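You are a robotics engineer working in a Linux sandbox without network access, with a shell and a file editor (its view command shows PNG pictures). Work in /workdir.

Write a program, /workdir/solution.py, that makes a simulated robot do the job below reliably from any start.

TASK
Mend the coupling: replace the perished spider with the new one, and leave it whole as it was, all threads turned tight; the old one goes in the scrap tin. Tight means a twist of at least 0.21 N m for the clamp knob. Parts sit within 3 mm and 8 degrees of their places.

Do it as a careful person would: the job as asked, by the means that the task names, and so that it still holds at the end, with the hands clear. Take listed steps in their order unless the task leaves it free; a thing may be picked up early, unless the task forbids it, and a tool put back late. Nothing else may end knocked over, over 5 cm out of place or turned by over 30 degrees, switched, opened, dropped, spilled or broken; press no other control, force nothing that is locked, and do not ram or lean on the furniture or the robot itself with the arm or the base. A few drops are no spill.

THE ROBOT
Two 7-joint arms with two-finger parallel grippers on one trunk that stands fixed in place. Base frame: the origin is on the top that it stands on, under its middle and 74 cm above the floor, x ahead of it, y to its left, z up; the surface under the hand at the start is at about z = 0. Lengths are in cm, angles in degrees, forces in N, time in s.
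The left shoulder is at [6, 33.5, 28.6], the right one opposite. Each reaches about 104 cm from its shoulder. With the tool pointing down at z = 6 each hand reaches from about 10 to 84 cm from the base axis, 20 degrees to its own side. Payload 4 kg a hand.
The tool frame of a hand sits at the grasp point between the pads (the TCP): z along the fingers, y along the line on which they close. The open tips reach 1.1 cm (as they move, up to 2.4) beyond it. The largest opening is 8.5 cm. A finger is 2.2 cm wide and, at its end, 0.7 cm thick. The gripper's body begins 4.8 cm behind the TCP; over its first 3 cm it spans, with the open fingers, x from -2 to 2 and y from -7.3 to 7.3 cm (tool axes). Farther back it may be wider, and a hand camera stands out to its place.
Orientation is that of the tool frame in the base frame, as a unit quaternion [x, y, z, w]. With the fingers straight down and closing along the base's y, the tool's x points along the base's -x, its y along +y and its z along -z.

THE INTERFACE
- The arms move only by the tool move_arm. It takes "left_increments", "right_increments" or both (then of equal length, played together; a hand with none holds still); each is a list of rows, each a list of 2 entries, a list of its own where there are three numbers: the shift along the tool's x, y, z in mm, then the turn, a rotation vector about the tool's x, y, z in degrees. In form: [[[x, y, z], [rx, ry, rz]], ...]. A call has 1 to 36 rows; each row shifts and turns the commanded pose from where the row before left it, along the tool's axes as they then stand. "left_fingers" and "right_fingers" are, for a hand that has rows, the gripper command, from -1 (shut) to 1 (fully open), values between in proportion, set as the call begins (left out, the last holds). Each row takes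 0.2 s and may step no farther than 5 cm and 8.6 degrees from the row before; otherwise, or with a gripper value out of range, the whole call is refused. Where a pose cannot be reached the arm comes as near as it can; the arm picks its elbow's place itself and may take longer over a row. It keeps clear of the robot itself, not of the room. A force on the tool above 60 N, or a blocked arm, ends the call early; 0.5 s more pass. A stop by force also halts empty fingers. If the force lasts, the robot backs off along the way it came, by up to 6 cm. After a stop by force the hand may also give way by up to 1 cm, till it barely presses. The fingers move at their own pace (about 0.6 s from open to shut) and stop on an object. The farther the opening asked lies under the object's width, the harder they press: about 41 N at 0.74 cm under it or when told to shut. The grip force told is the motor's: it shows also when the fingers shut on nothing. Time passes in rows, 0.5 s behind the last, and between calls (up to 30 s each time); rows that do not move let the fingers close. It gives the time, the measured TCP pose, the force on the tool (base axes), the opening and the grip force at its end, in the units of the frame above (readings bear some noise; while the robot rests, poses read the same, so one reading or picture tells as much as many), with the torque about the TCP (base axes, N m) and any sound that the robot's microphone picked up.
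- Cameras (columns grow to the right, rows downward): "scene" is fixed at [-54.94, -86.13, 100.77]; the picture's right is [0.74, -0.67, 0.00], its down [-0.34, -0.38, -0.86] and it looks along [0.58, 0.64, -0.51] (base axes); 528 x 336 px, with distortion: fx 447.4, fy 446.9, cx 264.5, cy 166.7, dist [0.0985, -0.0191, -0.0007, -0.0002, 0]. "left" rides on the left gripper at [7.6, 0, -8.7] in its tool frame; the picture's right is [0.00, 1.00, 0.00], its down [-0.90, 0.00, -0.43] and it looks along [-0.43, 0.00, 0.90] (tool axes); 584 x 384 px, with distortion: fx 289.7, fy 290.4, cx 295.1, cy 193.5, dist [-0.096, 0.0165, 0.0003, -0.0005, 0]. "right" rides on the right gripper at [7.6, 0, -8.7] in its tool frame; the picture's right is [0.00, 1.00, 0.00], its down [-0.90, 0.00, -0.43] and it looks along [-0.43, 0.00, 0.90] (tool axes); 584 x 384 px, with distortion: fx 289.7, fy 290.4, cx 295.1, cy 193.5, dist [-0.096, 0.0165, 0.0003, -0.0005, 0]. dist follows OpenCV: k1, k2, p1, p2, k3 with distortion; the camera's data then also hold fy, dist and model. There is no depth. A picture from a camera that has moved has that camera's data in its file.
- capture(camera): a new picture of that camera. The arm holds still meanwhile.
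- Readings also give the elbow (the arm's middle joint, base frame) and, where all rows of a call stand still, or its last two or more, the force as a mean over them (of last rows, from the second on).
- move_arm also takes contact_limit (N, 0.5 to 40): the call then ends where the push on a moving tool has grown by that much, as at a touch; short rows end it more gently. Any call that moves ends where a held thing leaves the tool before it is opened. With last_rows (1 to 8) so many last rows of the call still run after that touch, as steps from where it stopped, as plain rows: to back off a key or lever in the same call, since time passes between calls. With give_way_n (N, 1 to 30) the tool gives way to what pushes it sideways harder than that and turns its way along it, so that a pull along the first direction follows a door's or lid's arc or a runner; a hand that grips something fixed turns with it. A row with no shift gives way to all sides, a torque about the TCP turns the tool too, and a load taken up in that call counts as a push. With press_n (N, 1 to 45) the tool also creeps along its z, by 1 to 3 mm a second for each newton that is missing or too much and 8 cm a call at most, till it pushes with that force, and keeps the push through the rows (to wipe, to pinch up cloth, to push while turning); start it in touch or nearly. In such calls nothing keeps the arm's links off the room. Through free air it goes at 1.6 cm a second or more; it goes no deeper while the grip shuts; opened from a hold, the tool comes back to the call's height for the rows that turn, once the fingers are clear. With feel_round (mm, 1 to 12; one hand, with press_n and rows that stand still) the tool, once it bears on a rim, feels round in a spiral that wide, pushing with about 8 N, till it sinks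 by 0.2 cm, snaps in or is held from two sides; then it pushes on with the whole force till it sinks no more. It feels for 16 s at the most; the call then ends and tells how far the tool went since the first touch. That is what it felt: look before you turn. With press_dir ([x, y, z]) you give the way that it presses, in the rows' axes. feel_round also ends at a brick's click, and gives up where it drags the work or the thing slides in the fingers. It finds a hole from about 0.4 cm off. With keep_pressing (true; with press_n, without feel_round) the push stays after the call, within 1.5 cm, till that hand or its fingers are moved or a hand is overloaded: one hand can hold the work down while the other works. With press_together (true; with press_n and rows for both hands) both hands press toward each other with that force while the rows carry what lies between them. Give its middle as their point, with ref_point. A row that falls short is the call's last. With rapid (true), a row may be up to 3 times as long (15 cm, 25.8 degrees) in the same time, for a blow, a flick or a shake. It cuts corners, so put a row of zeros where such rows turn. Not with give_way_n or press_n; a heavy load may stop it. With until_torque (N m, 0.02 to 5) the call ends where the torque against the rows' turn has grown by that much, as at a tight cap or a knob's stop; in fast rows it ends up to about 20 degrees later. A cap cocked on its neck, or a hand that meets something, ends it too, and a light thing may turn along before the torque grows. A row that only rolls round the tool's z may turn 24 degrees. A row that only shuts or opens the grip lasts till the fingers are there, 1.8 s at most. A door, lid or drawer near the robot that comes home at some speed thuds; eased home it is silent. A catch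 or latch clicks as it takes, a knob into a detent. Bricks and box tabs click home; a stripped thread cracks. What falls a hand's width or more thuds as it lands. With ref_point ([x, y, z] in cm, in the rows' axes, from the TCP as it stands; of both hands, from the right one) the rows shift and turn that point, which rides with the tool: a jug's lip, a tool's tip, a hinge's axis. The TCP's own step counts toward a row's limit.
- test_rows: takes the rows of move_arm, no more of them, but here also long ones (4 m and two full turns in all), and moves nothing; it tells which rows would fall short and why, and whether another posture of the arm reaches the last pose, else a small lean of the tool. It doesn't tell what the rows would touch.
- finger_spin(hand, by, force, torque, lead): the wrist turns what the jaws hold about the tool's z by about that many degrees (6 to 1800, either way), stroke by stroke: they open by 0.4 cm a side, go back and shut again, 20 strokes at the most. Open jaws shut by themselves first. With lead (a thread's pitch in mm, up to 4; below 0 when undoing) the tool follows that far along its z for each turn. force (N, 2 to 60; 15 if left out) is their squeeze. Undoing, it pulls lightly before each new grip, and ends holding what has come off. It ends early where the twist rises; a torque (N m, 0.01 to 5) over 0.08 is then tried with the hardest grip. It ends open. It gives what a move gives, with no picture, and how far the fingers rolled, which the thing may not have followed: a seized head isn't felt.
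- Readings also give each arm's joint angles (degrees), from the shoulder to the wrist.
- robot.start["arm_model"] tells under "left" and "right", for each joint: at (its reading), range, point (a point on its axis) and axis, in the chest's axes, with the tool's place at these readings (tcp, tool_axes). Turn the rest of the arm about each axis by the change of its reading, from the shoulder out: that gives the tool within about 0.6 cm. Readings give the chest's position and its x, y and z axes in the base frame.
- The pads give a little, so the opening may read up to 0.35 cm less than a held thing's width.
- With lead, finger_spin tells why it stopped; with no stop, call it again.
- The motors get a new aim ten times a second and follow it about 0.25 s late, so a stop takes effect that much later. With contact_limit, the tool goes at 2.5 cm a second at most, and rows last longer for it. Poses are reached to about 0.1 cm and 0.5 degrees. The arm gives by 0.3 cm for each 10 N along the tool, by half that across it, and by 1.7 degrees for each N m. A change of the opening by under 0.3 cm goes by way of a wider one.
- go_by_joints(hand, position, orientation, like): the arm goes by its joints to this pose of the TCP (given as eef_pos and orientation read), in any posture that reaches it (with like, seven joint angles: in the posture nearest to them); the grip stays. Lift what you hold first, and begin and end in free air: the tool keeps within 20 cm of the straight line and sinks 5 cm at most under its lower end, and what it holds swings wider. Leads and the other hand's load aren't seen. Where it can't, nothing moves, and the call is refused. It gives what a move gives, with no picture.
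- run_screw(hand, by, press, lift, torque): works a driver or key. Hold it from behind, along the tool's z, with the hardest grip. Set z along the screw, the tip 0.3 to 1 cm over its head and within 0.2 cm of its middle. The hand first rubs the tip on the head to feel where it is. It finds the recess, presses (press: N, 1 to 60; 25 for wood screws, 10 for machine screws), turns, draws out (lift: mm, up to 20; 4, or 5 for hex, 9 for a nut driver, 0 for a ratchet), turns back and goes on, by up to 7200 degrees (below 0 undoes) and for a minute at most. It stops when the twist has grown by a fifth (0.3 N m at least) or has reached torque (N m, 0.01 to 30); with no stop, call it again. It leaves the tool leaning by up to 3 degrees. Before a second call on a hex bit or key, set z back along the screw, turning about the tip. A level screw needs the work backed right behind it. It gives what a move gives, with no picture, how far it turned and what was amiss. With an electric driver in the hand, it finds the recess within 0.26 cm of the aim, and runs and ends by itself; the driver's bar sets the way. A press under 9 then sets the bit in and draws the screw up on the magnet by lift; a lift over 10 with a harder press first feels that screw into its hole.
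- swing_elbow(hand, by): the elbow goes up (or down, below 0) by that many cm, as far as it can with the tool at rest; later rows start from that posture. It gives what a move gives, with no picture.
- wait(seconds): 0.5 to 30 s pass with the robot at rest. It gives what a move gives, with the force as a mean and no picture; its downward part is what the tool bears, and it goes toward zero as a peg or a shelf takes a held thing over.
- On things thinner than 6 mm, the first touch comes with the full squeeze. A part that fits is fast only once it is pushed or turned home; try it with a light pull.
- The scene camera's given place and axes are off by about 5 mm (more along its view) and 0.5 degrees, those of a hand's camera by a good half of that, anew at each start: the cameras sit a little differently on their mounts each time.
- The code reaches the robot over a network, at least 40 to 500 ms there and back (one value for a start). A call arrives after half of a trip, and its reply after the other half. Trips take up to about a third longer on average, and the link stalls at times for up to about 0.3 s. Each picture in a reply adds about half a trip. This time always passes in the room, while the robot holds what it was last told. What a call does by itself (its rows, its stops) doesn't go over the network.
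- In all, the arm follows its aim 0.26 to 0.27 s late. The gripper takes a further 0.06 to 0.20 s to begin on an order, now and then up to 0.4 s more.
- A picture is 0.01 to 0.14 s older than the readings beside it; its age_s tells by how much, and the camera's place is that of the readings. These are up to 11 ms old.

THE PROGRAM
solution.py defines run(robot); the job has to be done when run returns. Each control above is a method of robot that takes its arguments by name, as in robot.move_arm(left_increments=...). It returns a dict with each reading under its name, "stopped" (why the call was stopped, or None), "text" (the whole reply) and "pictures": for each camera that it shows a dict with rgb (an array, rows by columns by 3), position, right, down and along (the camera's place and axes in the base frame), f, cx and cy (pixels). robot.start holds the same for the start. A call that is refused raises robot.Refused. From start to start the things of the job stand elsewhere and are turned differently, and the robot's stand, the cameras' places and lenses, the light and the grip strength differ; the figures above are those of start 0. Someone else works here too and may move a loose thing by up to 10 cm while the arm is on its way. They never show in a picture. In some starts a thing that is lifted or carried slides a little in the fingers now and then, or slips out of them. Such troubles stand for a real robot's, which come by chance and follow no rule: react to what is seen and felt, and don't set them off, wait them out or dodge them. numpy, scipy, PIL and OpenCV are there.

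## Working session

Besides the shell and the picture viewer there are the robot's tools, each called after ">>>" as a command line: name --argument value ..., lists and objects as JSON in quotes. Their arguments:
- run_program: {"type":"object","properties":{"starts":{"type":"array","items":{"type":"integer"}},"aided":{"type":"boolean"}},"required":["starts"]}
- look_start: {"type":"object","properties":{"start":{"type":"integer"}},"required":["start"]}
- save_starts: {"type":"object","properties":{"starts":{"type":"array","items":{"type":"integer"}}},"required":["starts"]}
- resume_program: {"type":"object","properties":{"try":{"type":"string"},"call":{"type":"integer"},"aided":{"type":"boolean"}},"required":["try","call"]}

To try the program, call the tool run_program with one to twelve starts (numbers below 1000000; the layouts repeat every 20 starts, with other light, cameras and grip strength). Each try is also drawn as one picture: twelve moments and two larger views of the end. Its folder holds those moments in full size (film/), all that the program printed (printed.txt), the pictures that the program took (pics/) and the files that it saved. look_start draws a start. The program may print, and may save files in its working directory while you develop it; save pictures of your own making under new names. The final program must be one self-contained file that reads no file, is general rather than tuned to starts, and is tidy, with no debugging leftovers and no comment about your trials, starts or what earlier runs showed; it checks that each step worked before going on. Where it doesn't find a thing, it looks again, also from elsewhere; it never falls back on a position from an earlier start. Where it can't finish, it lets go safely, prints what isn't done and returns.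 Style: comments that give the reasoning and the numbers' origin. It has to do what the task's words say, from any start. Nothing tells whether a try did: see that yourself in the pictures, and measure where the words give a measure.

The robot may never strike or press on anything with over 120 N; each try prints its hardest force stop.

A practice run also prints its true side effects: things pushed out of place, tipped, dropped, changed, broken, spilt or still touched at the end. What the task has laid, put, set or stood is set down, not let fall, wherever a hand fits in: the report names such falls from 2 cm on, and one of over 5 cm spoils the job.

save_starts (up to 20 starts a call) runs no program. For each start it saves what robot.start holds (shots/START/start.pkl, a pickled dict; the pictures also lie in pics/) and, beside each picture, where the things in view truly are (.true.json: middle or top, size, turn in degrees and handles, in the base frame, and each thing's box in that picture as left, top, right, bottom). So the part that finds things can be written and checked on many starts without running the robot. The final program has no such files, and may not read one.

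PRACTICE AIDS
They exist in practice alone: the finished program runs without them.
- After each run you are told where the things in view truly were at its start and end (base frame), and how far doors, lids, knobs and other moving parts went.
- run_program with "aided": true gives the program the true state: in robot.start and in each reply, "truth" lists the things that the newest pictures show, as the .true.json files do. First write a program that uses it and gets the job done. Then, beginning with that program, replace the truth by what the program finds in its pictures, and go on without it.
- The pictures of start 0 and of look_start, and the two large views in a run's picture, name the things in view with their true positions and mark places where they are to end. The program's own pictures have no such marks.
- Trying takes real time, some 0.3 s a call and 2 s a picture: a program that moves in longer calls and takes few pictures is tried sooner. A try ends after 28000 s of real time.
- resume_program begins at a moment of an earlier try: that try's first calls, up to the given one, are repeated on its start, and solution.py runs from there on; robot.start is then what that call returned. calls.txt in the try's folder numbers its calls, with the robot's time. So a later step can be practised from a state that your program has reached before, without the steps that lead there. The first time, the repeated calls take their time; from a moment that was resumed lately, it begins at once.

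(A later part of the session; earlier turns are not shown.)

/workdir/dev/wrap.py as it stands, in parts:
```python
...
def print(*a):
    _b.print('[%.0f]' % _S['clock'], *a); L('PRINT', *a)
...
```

>>> run_program --starts '[5002,6108,7214,8304,9401,10505,11607,12713,13816,14919,15020,16130]'

```text
start 5002: the program ran to its end; ended at 581 s after 320 calls; force stops 0; side effects: none; picture: runs/027_start5002/film.png
truly, at the start (base frame, cm): new spider middle [24.7, 0.6, 2.1], turned 122.0 degrees; pulley hub middle [34.5, 24.0, 11.3], turned -90.0 degrees; clamp knob middle [34.5, 24.0, 14.6], turned -90.0 degrees; perished spider middle [34.5, 24.0, 9.9], turned -90.0 degrees; cpl scrap top [41.9, 2.9, 1.8], turned 47.0 degrees; lid middle [67.5, -13.0, 17.3], turned -90.0 degrees; coupling leaflet middle [62.5, 24.8, 13.3], turned -88.0 degrees; scrap tin middle [41.9, 2.9, 2.8], turned 47.0 degrees; oil pump middle [34.5, 24.0, 7.8], turned -90.0 degrees; spray can middle [67.5, -13.0, 8.9], turned -90.0 degrees; coupling board middle [34.5, 24.0, 1.3], turned -90.0 degrees; ear defenders middle [61.5, -29.0, 4.1], turned -110.0 degrees
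truly, at the end (base frame, cm): new spider middle [34.5, 24.0, 9.9], turned 151.0 degrees; pulley hub middle [34.5, 24.0, 11.3], turned -90.0 degrees; clamp knob middle [34.5, 24.0, 14.6], turned -58.0 degrees; perished spider middle [41.9, 2.9, 2.5], turned -75.0 degrees; cpl scrap top [41.9, 2.9, 1.8], turned 47.0 degrees; oil pump middle [34.5, 24.0, 7.8], turned -90.0 degrees; coupling board middle [34.5, 24.0, 1.3], turned -90.0 degrees; coupling leaflet middle [62.5, 24.8, 13.3], turned -88.0 degrees; lid middle [67.5, -13.0, 17.3], turned -90.0 degrees; scrap tin middle [41.9, 2.9, 2.8], turned 47.0 degrees; ear defenders middle [61.5, -29.0, 4.1], turned -110.0 degrees
The knob is tightened to 0.44 N m.
The coupling is mended.

start 6108: the program ran to its end; ended at 622 s after 310 calls; force stops 0; side effects: none; picture: runs/027_start6108/film.png
truly, at the start (base frame, cm): new spider middle [28.5, -38.2, 2.1], turned 76.0 degrees; pulley hub middle [34.5, -26.0, 11.3], turned -90.0 degrees; clamp knob middle [34.5, -26.0, 14.6], turned -90.0 degrees; perished spider middle [34.5, -26.0, 9.9], turned -90.0 degrees; cpl scrap top [38.5, -51.1, 1.8], turned 19.0 degrees; scrap tin middle [38.5, -51.1, 2.8], turned 19.0 degrees; lid middle [67.5, -63.0, 17.3], turned -90.0 degrees; oil pump middle [34.5, -26.0, 7.8], turned -90.0 degrees; coupling leaflet middle [61.9, -29.5, 13.3], turned -91.0 degrees; coupling board middle [34.5, -26.0, 1.3], turned -90.0 degrees; spray can middle [67.5, -63.0, 8.9], turned -90.0 degrees
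truly, at the end (base frame, cm): new spider middle [34.5, -26.0, 9.9], turned 150.0 degrees; pulley hub middle [34.5, -26.0, 11.3], turned -91.0 degrees; clamp knob middle [34.4, -26.1, 14.6], turned -48.0 degrees; perished spider middle [38.7, -50.7, 2.5], turned -165.0 degrees; cpl scrap top [38.5, -51.1, 1.8], turned 19.0 degrees; oil pump middle [34.4, -26.1, 7.8], turned -90.0 degrees; coupling board middle [34.5, -26.0, 1.3], turned -90.0 degrees; flask cup middle [66.5, 32.0, 23.2], turned -90.0 degrees; coupling leaflet middle [61.9, -29.5, 13.3], turned -91.0 degrees; vacuum flask middle [66.5, 32.0, 12.7], turned -90.0 degrees; scrap tin middle [38.5, -51.1, 2.8], turned 19.0 degrees; enamel mug middle [62.5, 21.0, 4.0], turned -140.0 degrees
The knob is tightened to 0.41 N m.
The coupling is mended.

start 7214: the program ran to its end; ended at 930 s after 408 calls; force stops 0; side effects: none; picture: runs/027_start7214/film.png
truly, at the start (base frame, cm): new spider middle [21.1, -33.2, 2.1], turned 103.0 degrees; pulley hub middle [29.5, -21.0, 11.3], turned -90.0 degrees; clamp knob middle [29.5, -21.0, 14.6], turned -90.0 degrees; perished spider middle [29.5, -21.0, 9.9], turned -90.0 degrees; cpl scrap top [35.3, -43.9, 1.8], turned 50.0 degrees; scrap tin middle [35.3, -43.9, 2.8], turned 50.0 degrees; coupling leaflet middle [56.8, -19.9, 13.3], turned -90.0 degrees; lid middle [62.5, -58.0, 17.3], turned -90.0 degrees; oil pump middle [29.5, -21.0, 7.8], turned -90.0 degrees
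truly, at the end (base frame, cm): new spider middle [29.5, -21.0, 9.9], turned 149.0 degrees; pulley hub middle [29.5, -21.0, 11.3], turned -91.0 degrees; clamp knob middle [29.5, -21.0, 14.6], turned -39.0 degrees; perished spider middle [35.2, -44.0, 2.5], turned -135.0 degrees; cpl scrap top [35.3, -43.9, 1.8], turned 50.0 degrees; flask cup middle [61.5, 37.0, 23.2], turned -90.0 degrees; oil pump middle [29.5, -21.0, 7.8], turned -90.0 degrees; coupling board middle [29.5, -21.0, 1.3], turned -90.0 degrees; coupling leaflet middle [56.8, -19.9, 13.3], turned -90.0 degrees; vacuum flask middle [61.5, 37.0, 12.7], turned -90.0 degrees; scrap tin middle [35.3, -43.9, 2.8], turned 50.0 degrees; enamel mug middle [57.5, 26.0, 4.0], turned -140.0 degrees
Trying again: the pulley hub has left the fingers.
Trying again: the knob's thread does not catch.
The knob is tightened to 0.45 N m.
The coupling is mended.

start 8304: the program ran to its end; ended at 679 s after 336 calls; force stops 0; side effects: none; picture: runs/027_start8304/film.png
truly, at the start (base frame, cm): new spider middle [39.1, 23.0, 2.1], turned 100.0 degrees; pulley hub middle [29.5, 29.0, 11.3], turned -90.0 degrees; clamp knob middle [29.5, 29.0, 14.6], turned -90.0 degrees; perished spider middle [29.5, 29.0, 9.9], turned -90.0 degrees; cpl scrap top [38.0, 9.0, 1.8], turned -90.0 degrees; lid middle [62.5, -8.0, 17.3], turned -90.0 degrees; scrap tin middle [38.0, 9.0, 2.8], turned -90.0 degrees; spray can middle [62.5, -8.0, 8.9], turned -90.0 degrees; coupling leaflet middle [56.3, 39.2, 13.3], turned -90.0 degrees; ear defenders middle [56.5, -24.0, 4.1], turned -110.0 degrees; oil pump middle [29.5, 29.0, 7.8], turned -90.0 degrees; coupling board middle [29.5, 29.0, 1.3], turned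 -90.0 degrees
truly, at the end (base frame, cm): new spider middle [29.5, 28.9, 9.9], turned 89.0 degrees; pulley hub middle [29.4, 29.0, 11.3], turned -91.0 degrees; clamp knob middle [29.5, 29.0, 14.6], turned -49.0 degrees; perished spider middle [37.9, 9.0, 2.5], turned -90.0 degrees; cpl scrap top [38.0, 9.0, 1.8], turned -90.0 degrees; oil pump middle [29.5, 29.0, 7.8], turned -90.0 degrees; coupling board middle [29.5, 29.0, 1.3], turned -90.0 degrees; lid middle [62.5, -8.0, 17.3], turned -90.0 degrees; ear defenders middle [56.5, -24.0, 4.1], turned -110.0 degrees; coupling leaflet middle [56.3, 39.2, 13.3], turned -90.0 degrees; scrap tin middle [38.0, 9.0, 2.8], turned -90.0 degrees; spray can middle [62.5, -8.0, 8.9], turned -90.0 degrees
Trying again: the pulley hub has left the fingers.
Trying again: the pulley hub is not where it was expected.
The knob is tightened to 0.44 N m.
The coupling is mended.

start 9401: the program ran to its end; ended at 612 s after 336 calls; force stops 0; side effects: none; picture: runs/027_start9401/film.png
truly, at the start (base frame, cm): new spider middle [17.8, 17.2, 2.1], turned -136.0 degrees; pulley hub middle [29.5, 29.0, 11.3], turned -90.0 degrees; clamp knob middle [29.5, 29.0, 14.6], turned -90.0 degrees; perished spider middle [29.5, 29.0, 9.9], turned -90.0 degrees; cpl scrap top [38.0, 9.0, 1.8], turned -90.0 degrees; lid middle [62.5, -8.0, 17.3], turned -90.0 degrees; scrap tin middle [38.0, 9.0, 2.8], turned -90.0 degrees; coupling leaflet middle [57.1, 27.4, 13.3], turned -92.0 degrees; spray can middle [62.5, -8.0, 8.9], turned -90.0 degrees; oil pump middle [29.5, 29.0, 7.8], turned -90.0 degrees; coupling board middle [29.5, 29.0, 1.3], turned -90.0 degrees; ear defenders middle [56.5, -24.0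, 4.1], turned -110.0 degrees
truly, at the end (base frame, cm): new spider middle [29.6, 29.0, 9.9], turned -90.0 degrees; pulley hub middle [29.6, 29.0, 11.3], turned -90.0 degrees; clamp knob middle [29.5, 29.0, 14.6], turned -51.0 degrees; perished spider middle [37.8, 8.8, 2.5], turned -90.0 degrees; cpl scrap top [38.0, 9.0, 1.8], turned -90.0 degrees; oil pump middle [29.5, 29.0, 7.8], turned -90.0 degrees; coupling board middle [29.5, 29.0, 1.3], turned -90.0 degrees; lid middle [62.5, -8.0, 17.3], turned -90.0 degrees; coupling leaflet middle [57.1, 27.4, 13.3], turned -92.0 degrees; ear defenders middle [56.5, -24.0, 4.1], turned -110.0 degrees; scrap tin middle [38.0, 9.0, 2.8], turned -90.0 degrees; spray can middle [62.5, -8.0, 8.9], turned -90.0 degrees
Trying again: the clamp knob is not where it was expected.
The knob is tightened to 0.43 N m.
The coupling is mended.

start 10505: the program ran to its end; ended at 680 s after 301 calls; force stops 0; side effects: none; picture: runs/027_start10505/film.png
truly, at the start (base frame, cm): new spider middle [26.9, 1.3, 2.1], turned -49.0 degrees; pulley hub middle [29.5, 29.0, 11.3], turned -90.0 degrees; clamp knob middle [29.5, 29.0, 14.6], turned -90.0 degrees; perished spider middle [29.5, 29.0, 9.9], turned -90.0 degrees; cpl scrap top [38.0, 9.0, 1.8], turned -90.0 degrees; scrap tin middle [38.0, 9.0, 2.8], turned -90.0 degrees; lid middle [62.5, -8.0, 17.3], turned -90.0 degrees; spray can middle [62.5, -8.0, 8.9], turned -90.0 degrees; oil pump middle [29.5, 29.0, 7.8], turned -90.0 degrees; coupling leaflet middle [56.7, 30.0, 13.3], turned -91.0 degrees; ear defenders middle [56.5, -24.0, 4.1], turned -110.0 degrees; coupling board middle [29.5, 29.0, 1.3], turned -90.0 degrees
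truly, at the end (base frame, cm): new spider middle [29.6, 29.0, 9.9], turned -30.0 degrees; pulley hub middle [29.5, 29.0, 11.3], turned -90.0 degrees; clamp knob middle [29.5, 29.0, 14.6], turned -48.0 degrees; perished spider middle [37.8, 9.0, 2.5], turned -90.0 degrees; cpl scrap top [38.0, 9.0, 1.8], turned -90.0 degrees; oil pump middle [29.5, 29.0, 7.8], turned -90.0 degrees; coupling board middle [29.5, 29.0, 1.3], turned -90.0 degrees; lid middle [62.5, -8.0, 17.3], turned -90.0 degrees; coupling leaflet middle [56.7, 30.0, 13.3], turned -91.0 degrees; ear defenders middle [56.5, -24.0, 4.1], turned -110.0 degrees; scrap tin middle [38.0, 9.0, 2.8], turned -90.0 degrees; spray can middle [62.5, -8.0, 8.9], turned -90.0 degrees
The knob is tightened to 0.39 N m.
The coupling is mended.

start 11607: the program ran to its end; ended at 592 s after 302 calls; force stops 0; side effects: none; picture: runs/027_start11607/film.png
truly, at the start (base frame, cm): new spider middle [20.4, 15.3, 2.1], turned -8.0 degrees; pulley hub middle [29.5, 29.0, 11.3], turned -90.0 degrees; clamp knob middle [29.5, 29.0, 14.6], turned -90.0 degrees; perished spider middle [29.5, 29.0, 9.9], turned -90.0 degrees; cpl scrap top [38.0, 9.0, 1.8], turned -90.0 degrees; lid middle [62.5, -8.0, 17.3], turned -90.0 degrees; coupling leaflet middle [57.6, 29.5, 13.3], turned -92.0 degrees; scrap tin middle [38.0, 9.0, 2.8], turned -90.0 degrees; oil pump middle [29.5, 29.0, 7.8], turned -90.0 degrees; spray can middle [62.5, -8.0, 8.9], turned -90.0 degrees; flask cup middle [61.5, 87.0, 23.2], turned -90.0 degrees; coupling board middle [29.5, 29.0, 1.3], turned -90.0 degrees; enamel mug middle [57.5, 76.0, 4.0], turned -140.0 degrees; ear defenders middle [56.5, -24.0, 4.1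], turned -110.0 degrees
truly, at the end (base frame, cm): new spider middle [29.4, 29.0, 9.9], turned 30.0 degrees; pulley hub middle [29.4, 29.0, 11.3], turned -91.0 degrees; clamp knob middle [29.5, 29.0, 14.6], turned -51.0 degrees; perished spider middle [38.0, 9.0, 2.5], turned -90.0 degrees; cpl scrap top [38.0, 9.0, 1.8], turned -90.0 degrees; oil pump middle [29.5, 29.0, 7.8], turned -90.0 degrees; coupling board middle [29.5, 29.0, 1.3], turned -90.0 degrees; lid middle [62.5, -8.0, 17.3], turned -90.0 degrees; ear defenders middle [56.5, -24.0, 4.1], turned -110.0 degrees; coupling leaflet middle [57.6, 29.5, 13.3], turned -92.0 degrees; scrap tin middle [38.0, 9.0, 2.8], turned -90.0 degrees; spray can middle [62.5, -8.0, 8.9], turned -90.0 degrees
The knob is tightened to 0.49 N m.
The coupling is mended.

start 12713: the program ran to its end; ended at 666 s after 302 calls; force stops 0; side effects: none; picture: runs/027_start12713/film.png
truly, at the start (base frame, cm): new spider middle [18.9, 25.0, 2.1], turned 99.0 degrees; pulley hub middle [29.5, 29.0, 11.3], turned -90.0 degrees; clamp knob middle [29.5, 29.0, 14.6], turned -90.0 degrees; perished spider middle [29.5, 29.0, 9.9], turned -90.0 degrees; cpl scrap top [38.0, 9.0, 1.8], turned -90.0 degrees; lid middle [62.5, -8.0, 17.3], turned -90.0 degrees; scrap tin middle [38.0, 9.0, 2.8], turned -90.0 degrees; coupling leaflet middle [57.2, 29.2, 13.3], turned -91.0 degrees; oil pump middle [29.5, 29.0, 7.8], turned -90.0 degrees; spray can middle [62.5, -8.0, 8.9], turned -90.0 degrees; coupling board middle [29.5, 29.0, 1.3], turned -90.0 degrees
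truly, at the end (base frame, cm): new spider middle [29.6, 29.0, 9.9], turned 90.0 degrees; pulley hub middle [29.5, 29.0, 11.3], turned -90.0 degrees; clamp knob middle [29.5, 29.0, 14.6], turned -55.0 degrees; perished spider middle [38.0, 9.0, 2.5], turned -90.0 degrees; cpl scrap top [38.0, 9.0, 1.8], turned -90.0 degrees; oil pump middle [29.5, 29.0, 7.8], turned -90.0 degrees; coupling board middle [29.5, 29.0, 1.3], turned -90.0 degrees; lid middle [62.5, -8.0, 17.3], turned -90.0 degrees; coupling leaflet middle [57.2, 29.2, 13.3], turned -91.0 degrees; ear defenders middle [56.5, -24.0, 4.1], turned -110.0 degrees; scrap tin middle [38.0, 9.0, 2.8], turned -90.0 degrees; spray can middle [62.5, -8.0, 8.9], turned -90.0 degrees
The knob is tightened to 0.49 N m.
The coupling is mended.

start 13816: the program ran to its end; ended at 657 s after 312 calls; force stops 0; side effects: none; picture: runs/027_start13816/film.png
truly, at the start (base frame, cm): new spider middle [22.5, 3.2, 2.1], turned -31.0 degrees; pulley hub middle [29.5, 29.0, 11.3], turned -90.0 degrees; clamp knob middle [29.5, 29.0, 14.6], turned -90.0 degrees; perished spider middle [29.5, 29.0, 9.9], turned -90.0 degrees; cpl scrap top [38.0, 9.0, 1.8], turned -90.0 degrees; scrap tin middle [38.0, 9.0, 2.8], turned -90.0 degrees; lid middle [62.5, -8.0, 17.3], turned -90.0 degrees; oil pump middle [29.5, 29.0, 7.8], turned -90.0 degrees; spray can middle [62.5, -8.0, 8.9], turned -90.0 degrees; coupling board middle [29.5, 29.0, 1.3], turned -90.0 degrees; coupling leaflet middle [57.9, 34.2, 13.3], turned -88.0 degrees
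truly, at the end (base frame, cm): new spider middle [29.5, 29.0, 9.9], turned 30.0 degrees; pulley hub middle [29.4, 29.0, 11.3], turned -90.0 degrees; clamp knob middle [29.5, 29.0, 14.6], turned -52.0 degrees; perished spider middle [37.9, 8.9, 2.5], turned -90.0 degrees; cpl scrap top [38.0, 9.0, 1.8], turned -90.0 degrees; oil pump middle [29.5, 29.0, 7.8], turned -90.0 degrees; coupling board middle [29.5, 29.0, 1.3], turned -90.0 degrees; lid middle [62.5, -8.0, 17.3], turned -90.0 degrees; ear defenders middle [56.5, -24.0, 4.1], turned -110.0 degrees; coupling leaflet middle [57.9, 34.2, 13.3], turned -88.0 degrees; scrap tin middle [38.0, 9.0, 2.8], turned -90.0 degrees; spray can middle [62.5, -8.0, 8.9], turned -90.0 degrees
The knob is tightened to 0.48 N m.
The coupling is mended.

start 14919: the program ran to its end; ended at 612 s after 298 calls; force stops 0; side effects: none; picture: runs/027_start14919/film.png
truly, at the start (base frame, cm): new spider middle [24.6, 1.5, 2.1], turned 62.0 degrees; pulley hub middle [29.5, 29.0, 11.3], turned -90.0 degrees; clamp knob middle [29.5, 29.0, 14.6], turned -90.0 degrees; perished spider middle [29.5, 29.0, 9.9], turned -90.0 degrees; cpl scrap top [38.0, 9.0, 1.8], turned -90.0 degrees; lid middle [62.5, -8.0, 17.3], turned -90.0 degrees; scrap tin middle [38.0, 9.0, 2.8], turned -90.0 degrees; spray can middle [62.5, -8.0, 8.9], turned -90.0 degrees; coupling leaflet middle [56.7, 31.9, 13.3], turned -90.0 degrees; oil pump middle [29.5, 29.0, 7.8], turned -90.0 degrees; ear defenders middle [56.5, -24.0, 4.1], turned -110.0 degrees; coupling board middle [29.5, 29.0, 1.3], turned -90.0 degrees; flask cup middle [61.5, 87.0, 23.2], turned -90.0 degrees
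truly, at the end (base frame, cm): new spider middle [29.5, 29.1, 9.9], turned 90.0 degrees; pulley hub middle [29.5, 29.0, 11.3], turned -90.0 degrees; clamp knob middle [29.5, 29.0, 14.6], turned -48.0 degrees; perished spider middle [38.2, 9.0, 2.5], turned -90.0 degrees; cpl scrap top [38.0, 9.0, 1.8], turned -90.0 degrees; oil pump middle [29.5, 29.0, 7.8], turned -90.0 degrees; coupling board middle [29.5, 29.0, 1.3], turned -90.0 degrees; lid middle [62.5, -8.0, 17.3], turned -90.0 degrees; coupling leaflet middle [56.7, 31.9, 13.3], turned -90.0 degrees; ear defenders middle [56.5, -24.0, 4.1], turned -110.0 degrees; scrap tin middle [38.0, 9.0, 2.8], turned -90.0 degrees; spray can middle [62.5, -8.0, 8.9], turned -90.0 degrees
The knob is tightened to 0.44 N m.
The coupling is mended.

start 15020: the program ran to its end; ended at 589 s after 317 calls; force stops 0; side effects: none; picture: runs/027_start15020/film.png
truly, at the start (base frame, cm): new spider middle [21.8, 7.4, 2.1], turned 24.0 degrees; pulley hub middle [29.5, 29.0, 11.3], turned -90.0 degrees; clamp knob middle [29.5, 29.0, 14.6], turned -90.0 degrees; perished spider middle [29.5, 29.0, 9.9], turned -90.0 degrees; cpl scrap top [38.0, 9.0, 1.8], turned -90.0 degrees; lid middle [62.5, -8.0, 17.3], turned -90.0 degrees; scrap tin middle [38.0, 9.0, 2.8], turned -90.0 degrees; spray can middle [62.5, -8.0, 8.9], turned -90.0 degrees; coupling leaflet middle [56.7, 23.5, 13.3], turned -91.0 degrees; oil pump middle [29.5, 29.0, 7.8], turned -90.0 degrees; ear defenders middle [56.5, -24.0, 4.1], turned -110.0 degrees; coupling board middle [29.5, 29.0, 1.3], turned -90.0 degrees
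truly, at the end (base frame, cm): new spider middle [29.6, 29.0, 9.9], turned -31.0 degrees; pulley hub middle [29.5, 29.0, 11.3], turned -91.0 degrees; clamp knob middle [29.5, 29.0, 14.6], turned -56.0 degrees; perished spider middle [37.8, 9.0, 2.5], turned -90.0 degrees; cpl scrap top [38.0, 9.0, 1.8], turned -90.0 degrees; oil pump middle [29.5, 29.0, 7.8], turned -90.0 degrees; coupling board middle [29.5, 29.0, 1.3], turned -90.0 degrees; lid middle [62.5, -8.0, 17.3], turned -90.0 degrees; ear defenders middle [56.5, -24.0, 4.1], turned -110.0 degrees; coupling leaflet middle [56.7, 23.5, 13.3], turned -91.0 degrees; scrap tin middle [38.0, 9.0, 2.8], turned -90.0 degrees; spray can middle [62.5, -8.0, 8.9], turned -90.0 degrees
The knob is tightened to 0.43 N m.
The coupling is mended.

start 16130: the program ran to its end; ended at 659 s after 317 calls; force stops 0; side effects: none; picture: runs/027_start16130/film.png
truly, at the start (base frame, cm): new spider middle [27.5, 1.3, 2.1], turned 81.0 degrees; pulley hub middle [29.5, 29.0, 11.3], turned -90.0 degrees; clamp knob middle [29.5, 29.0, 14.6], turned -90.0 degrees; perished spider middle [29.5, 29.0, 9.9], turned -90.0 degrees; cpl scrap top [38.0, 9.0, 1.8], turned -90.0 degrees; lid middle [62.5, -8.0, 17.3], turned -90.0 degrees; coupling leaflet middle [57.4, 22.5, 13.3], turned -89.0 degrees; scrap tin middle [38.0, 9.0, 2.8], turned -90.0 degrees; spray can middle [62.5, -8.0, 8.9], turned -90.0 degrees; oil pump middle [29.5, 29.0, 7.8], turned -90.0 degrees; coupling board middle [29.5, 29.0, 1.3], turned -90.0 degrees; ear defenders middle [56.5, -24.0, 4.1], turned -110.0 degrees
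truly, at the end (base frame, cm): new spider middle [29.4, 29.0, 9.9], turned 90.0 degrees; pulley hub middle [29.5, 29.0, 11.3], turned -90.0 degrees; clamp knob middle [29.5, 29.0, 14.6], turned -51.0 degrees; perished spider middle [38.0, 9.1, 2.5], turned -91.0 degrees; cpl scrap top [38.0, 9.0, 1.8], turned -90.0 degrees; oil pump middle [29.5, 29.0, 7.8], turned -90.0 degrees; coupling board middle [29.5, 29.0, 1.3], turned -90.0 degrees; lid middle [62.5, -8.0, 17.3], turned -90.0 degrees; ear defenders middle [56.5, -24.0, 4.1], turned -110.0 degrees; coupling leaflet middle [57.4, 22.5, 13.3], turned -89.0 degrees; scrap tin middle [38.0, 9.0, 2.8], turned -90.0 degrees; spray can middle [62.5, -8.0, 8.9], turned -90.0 degrees
The knob is tightened to 0.45 N m.
The coupling is mended.
```

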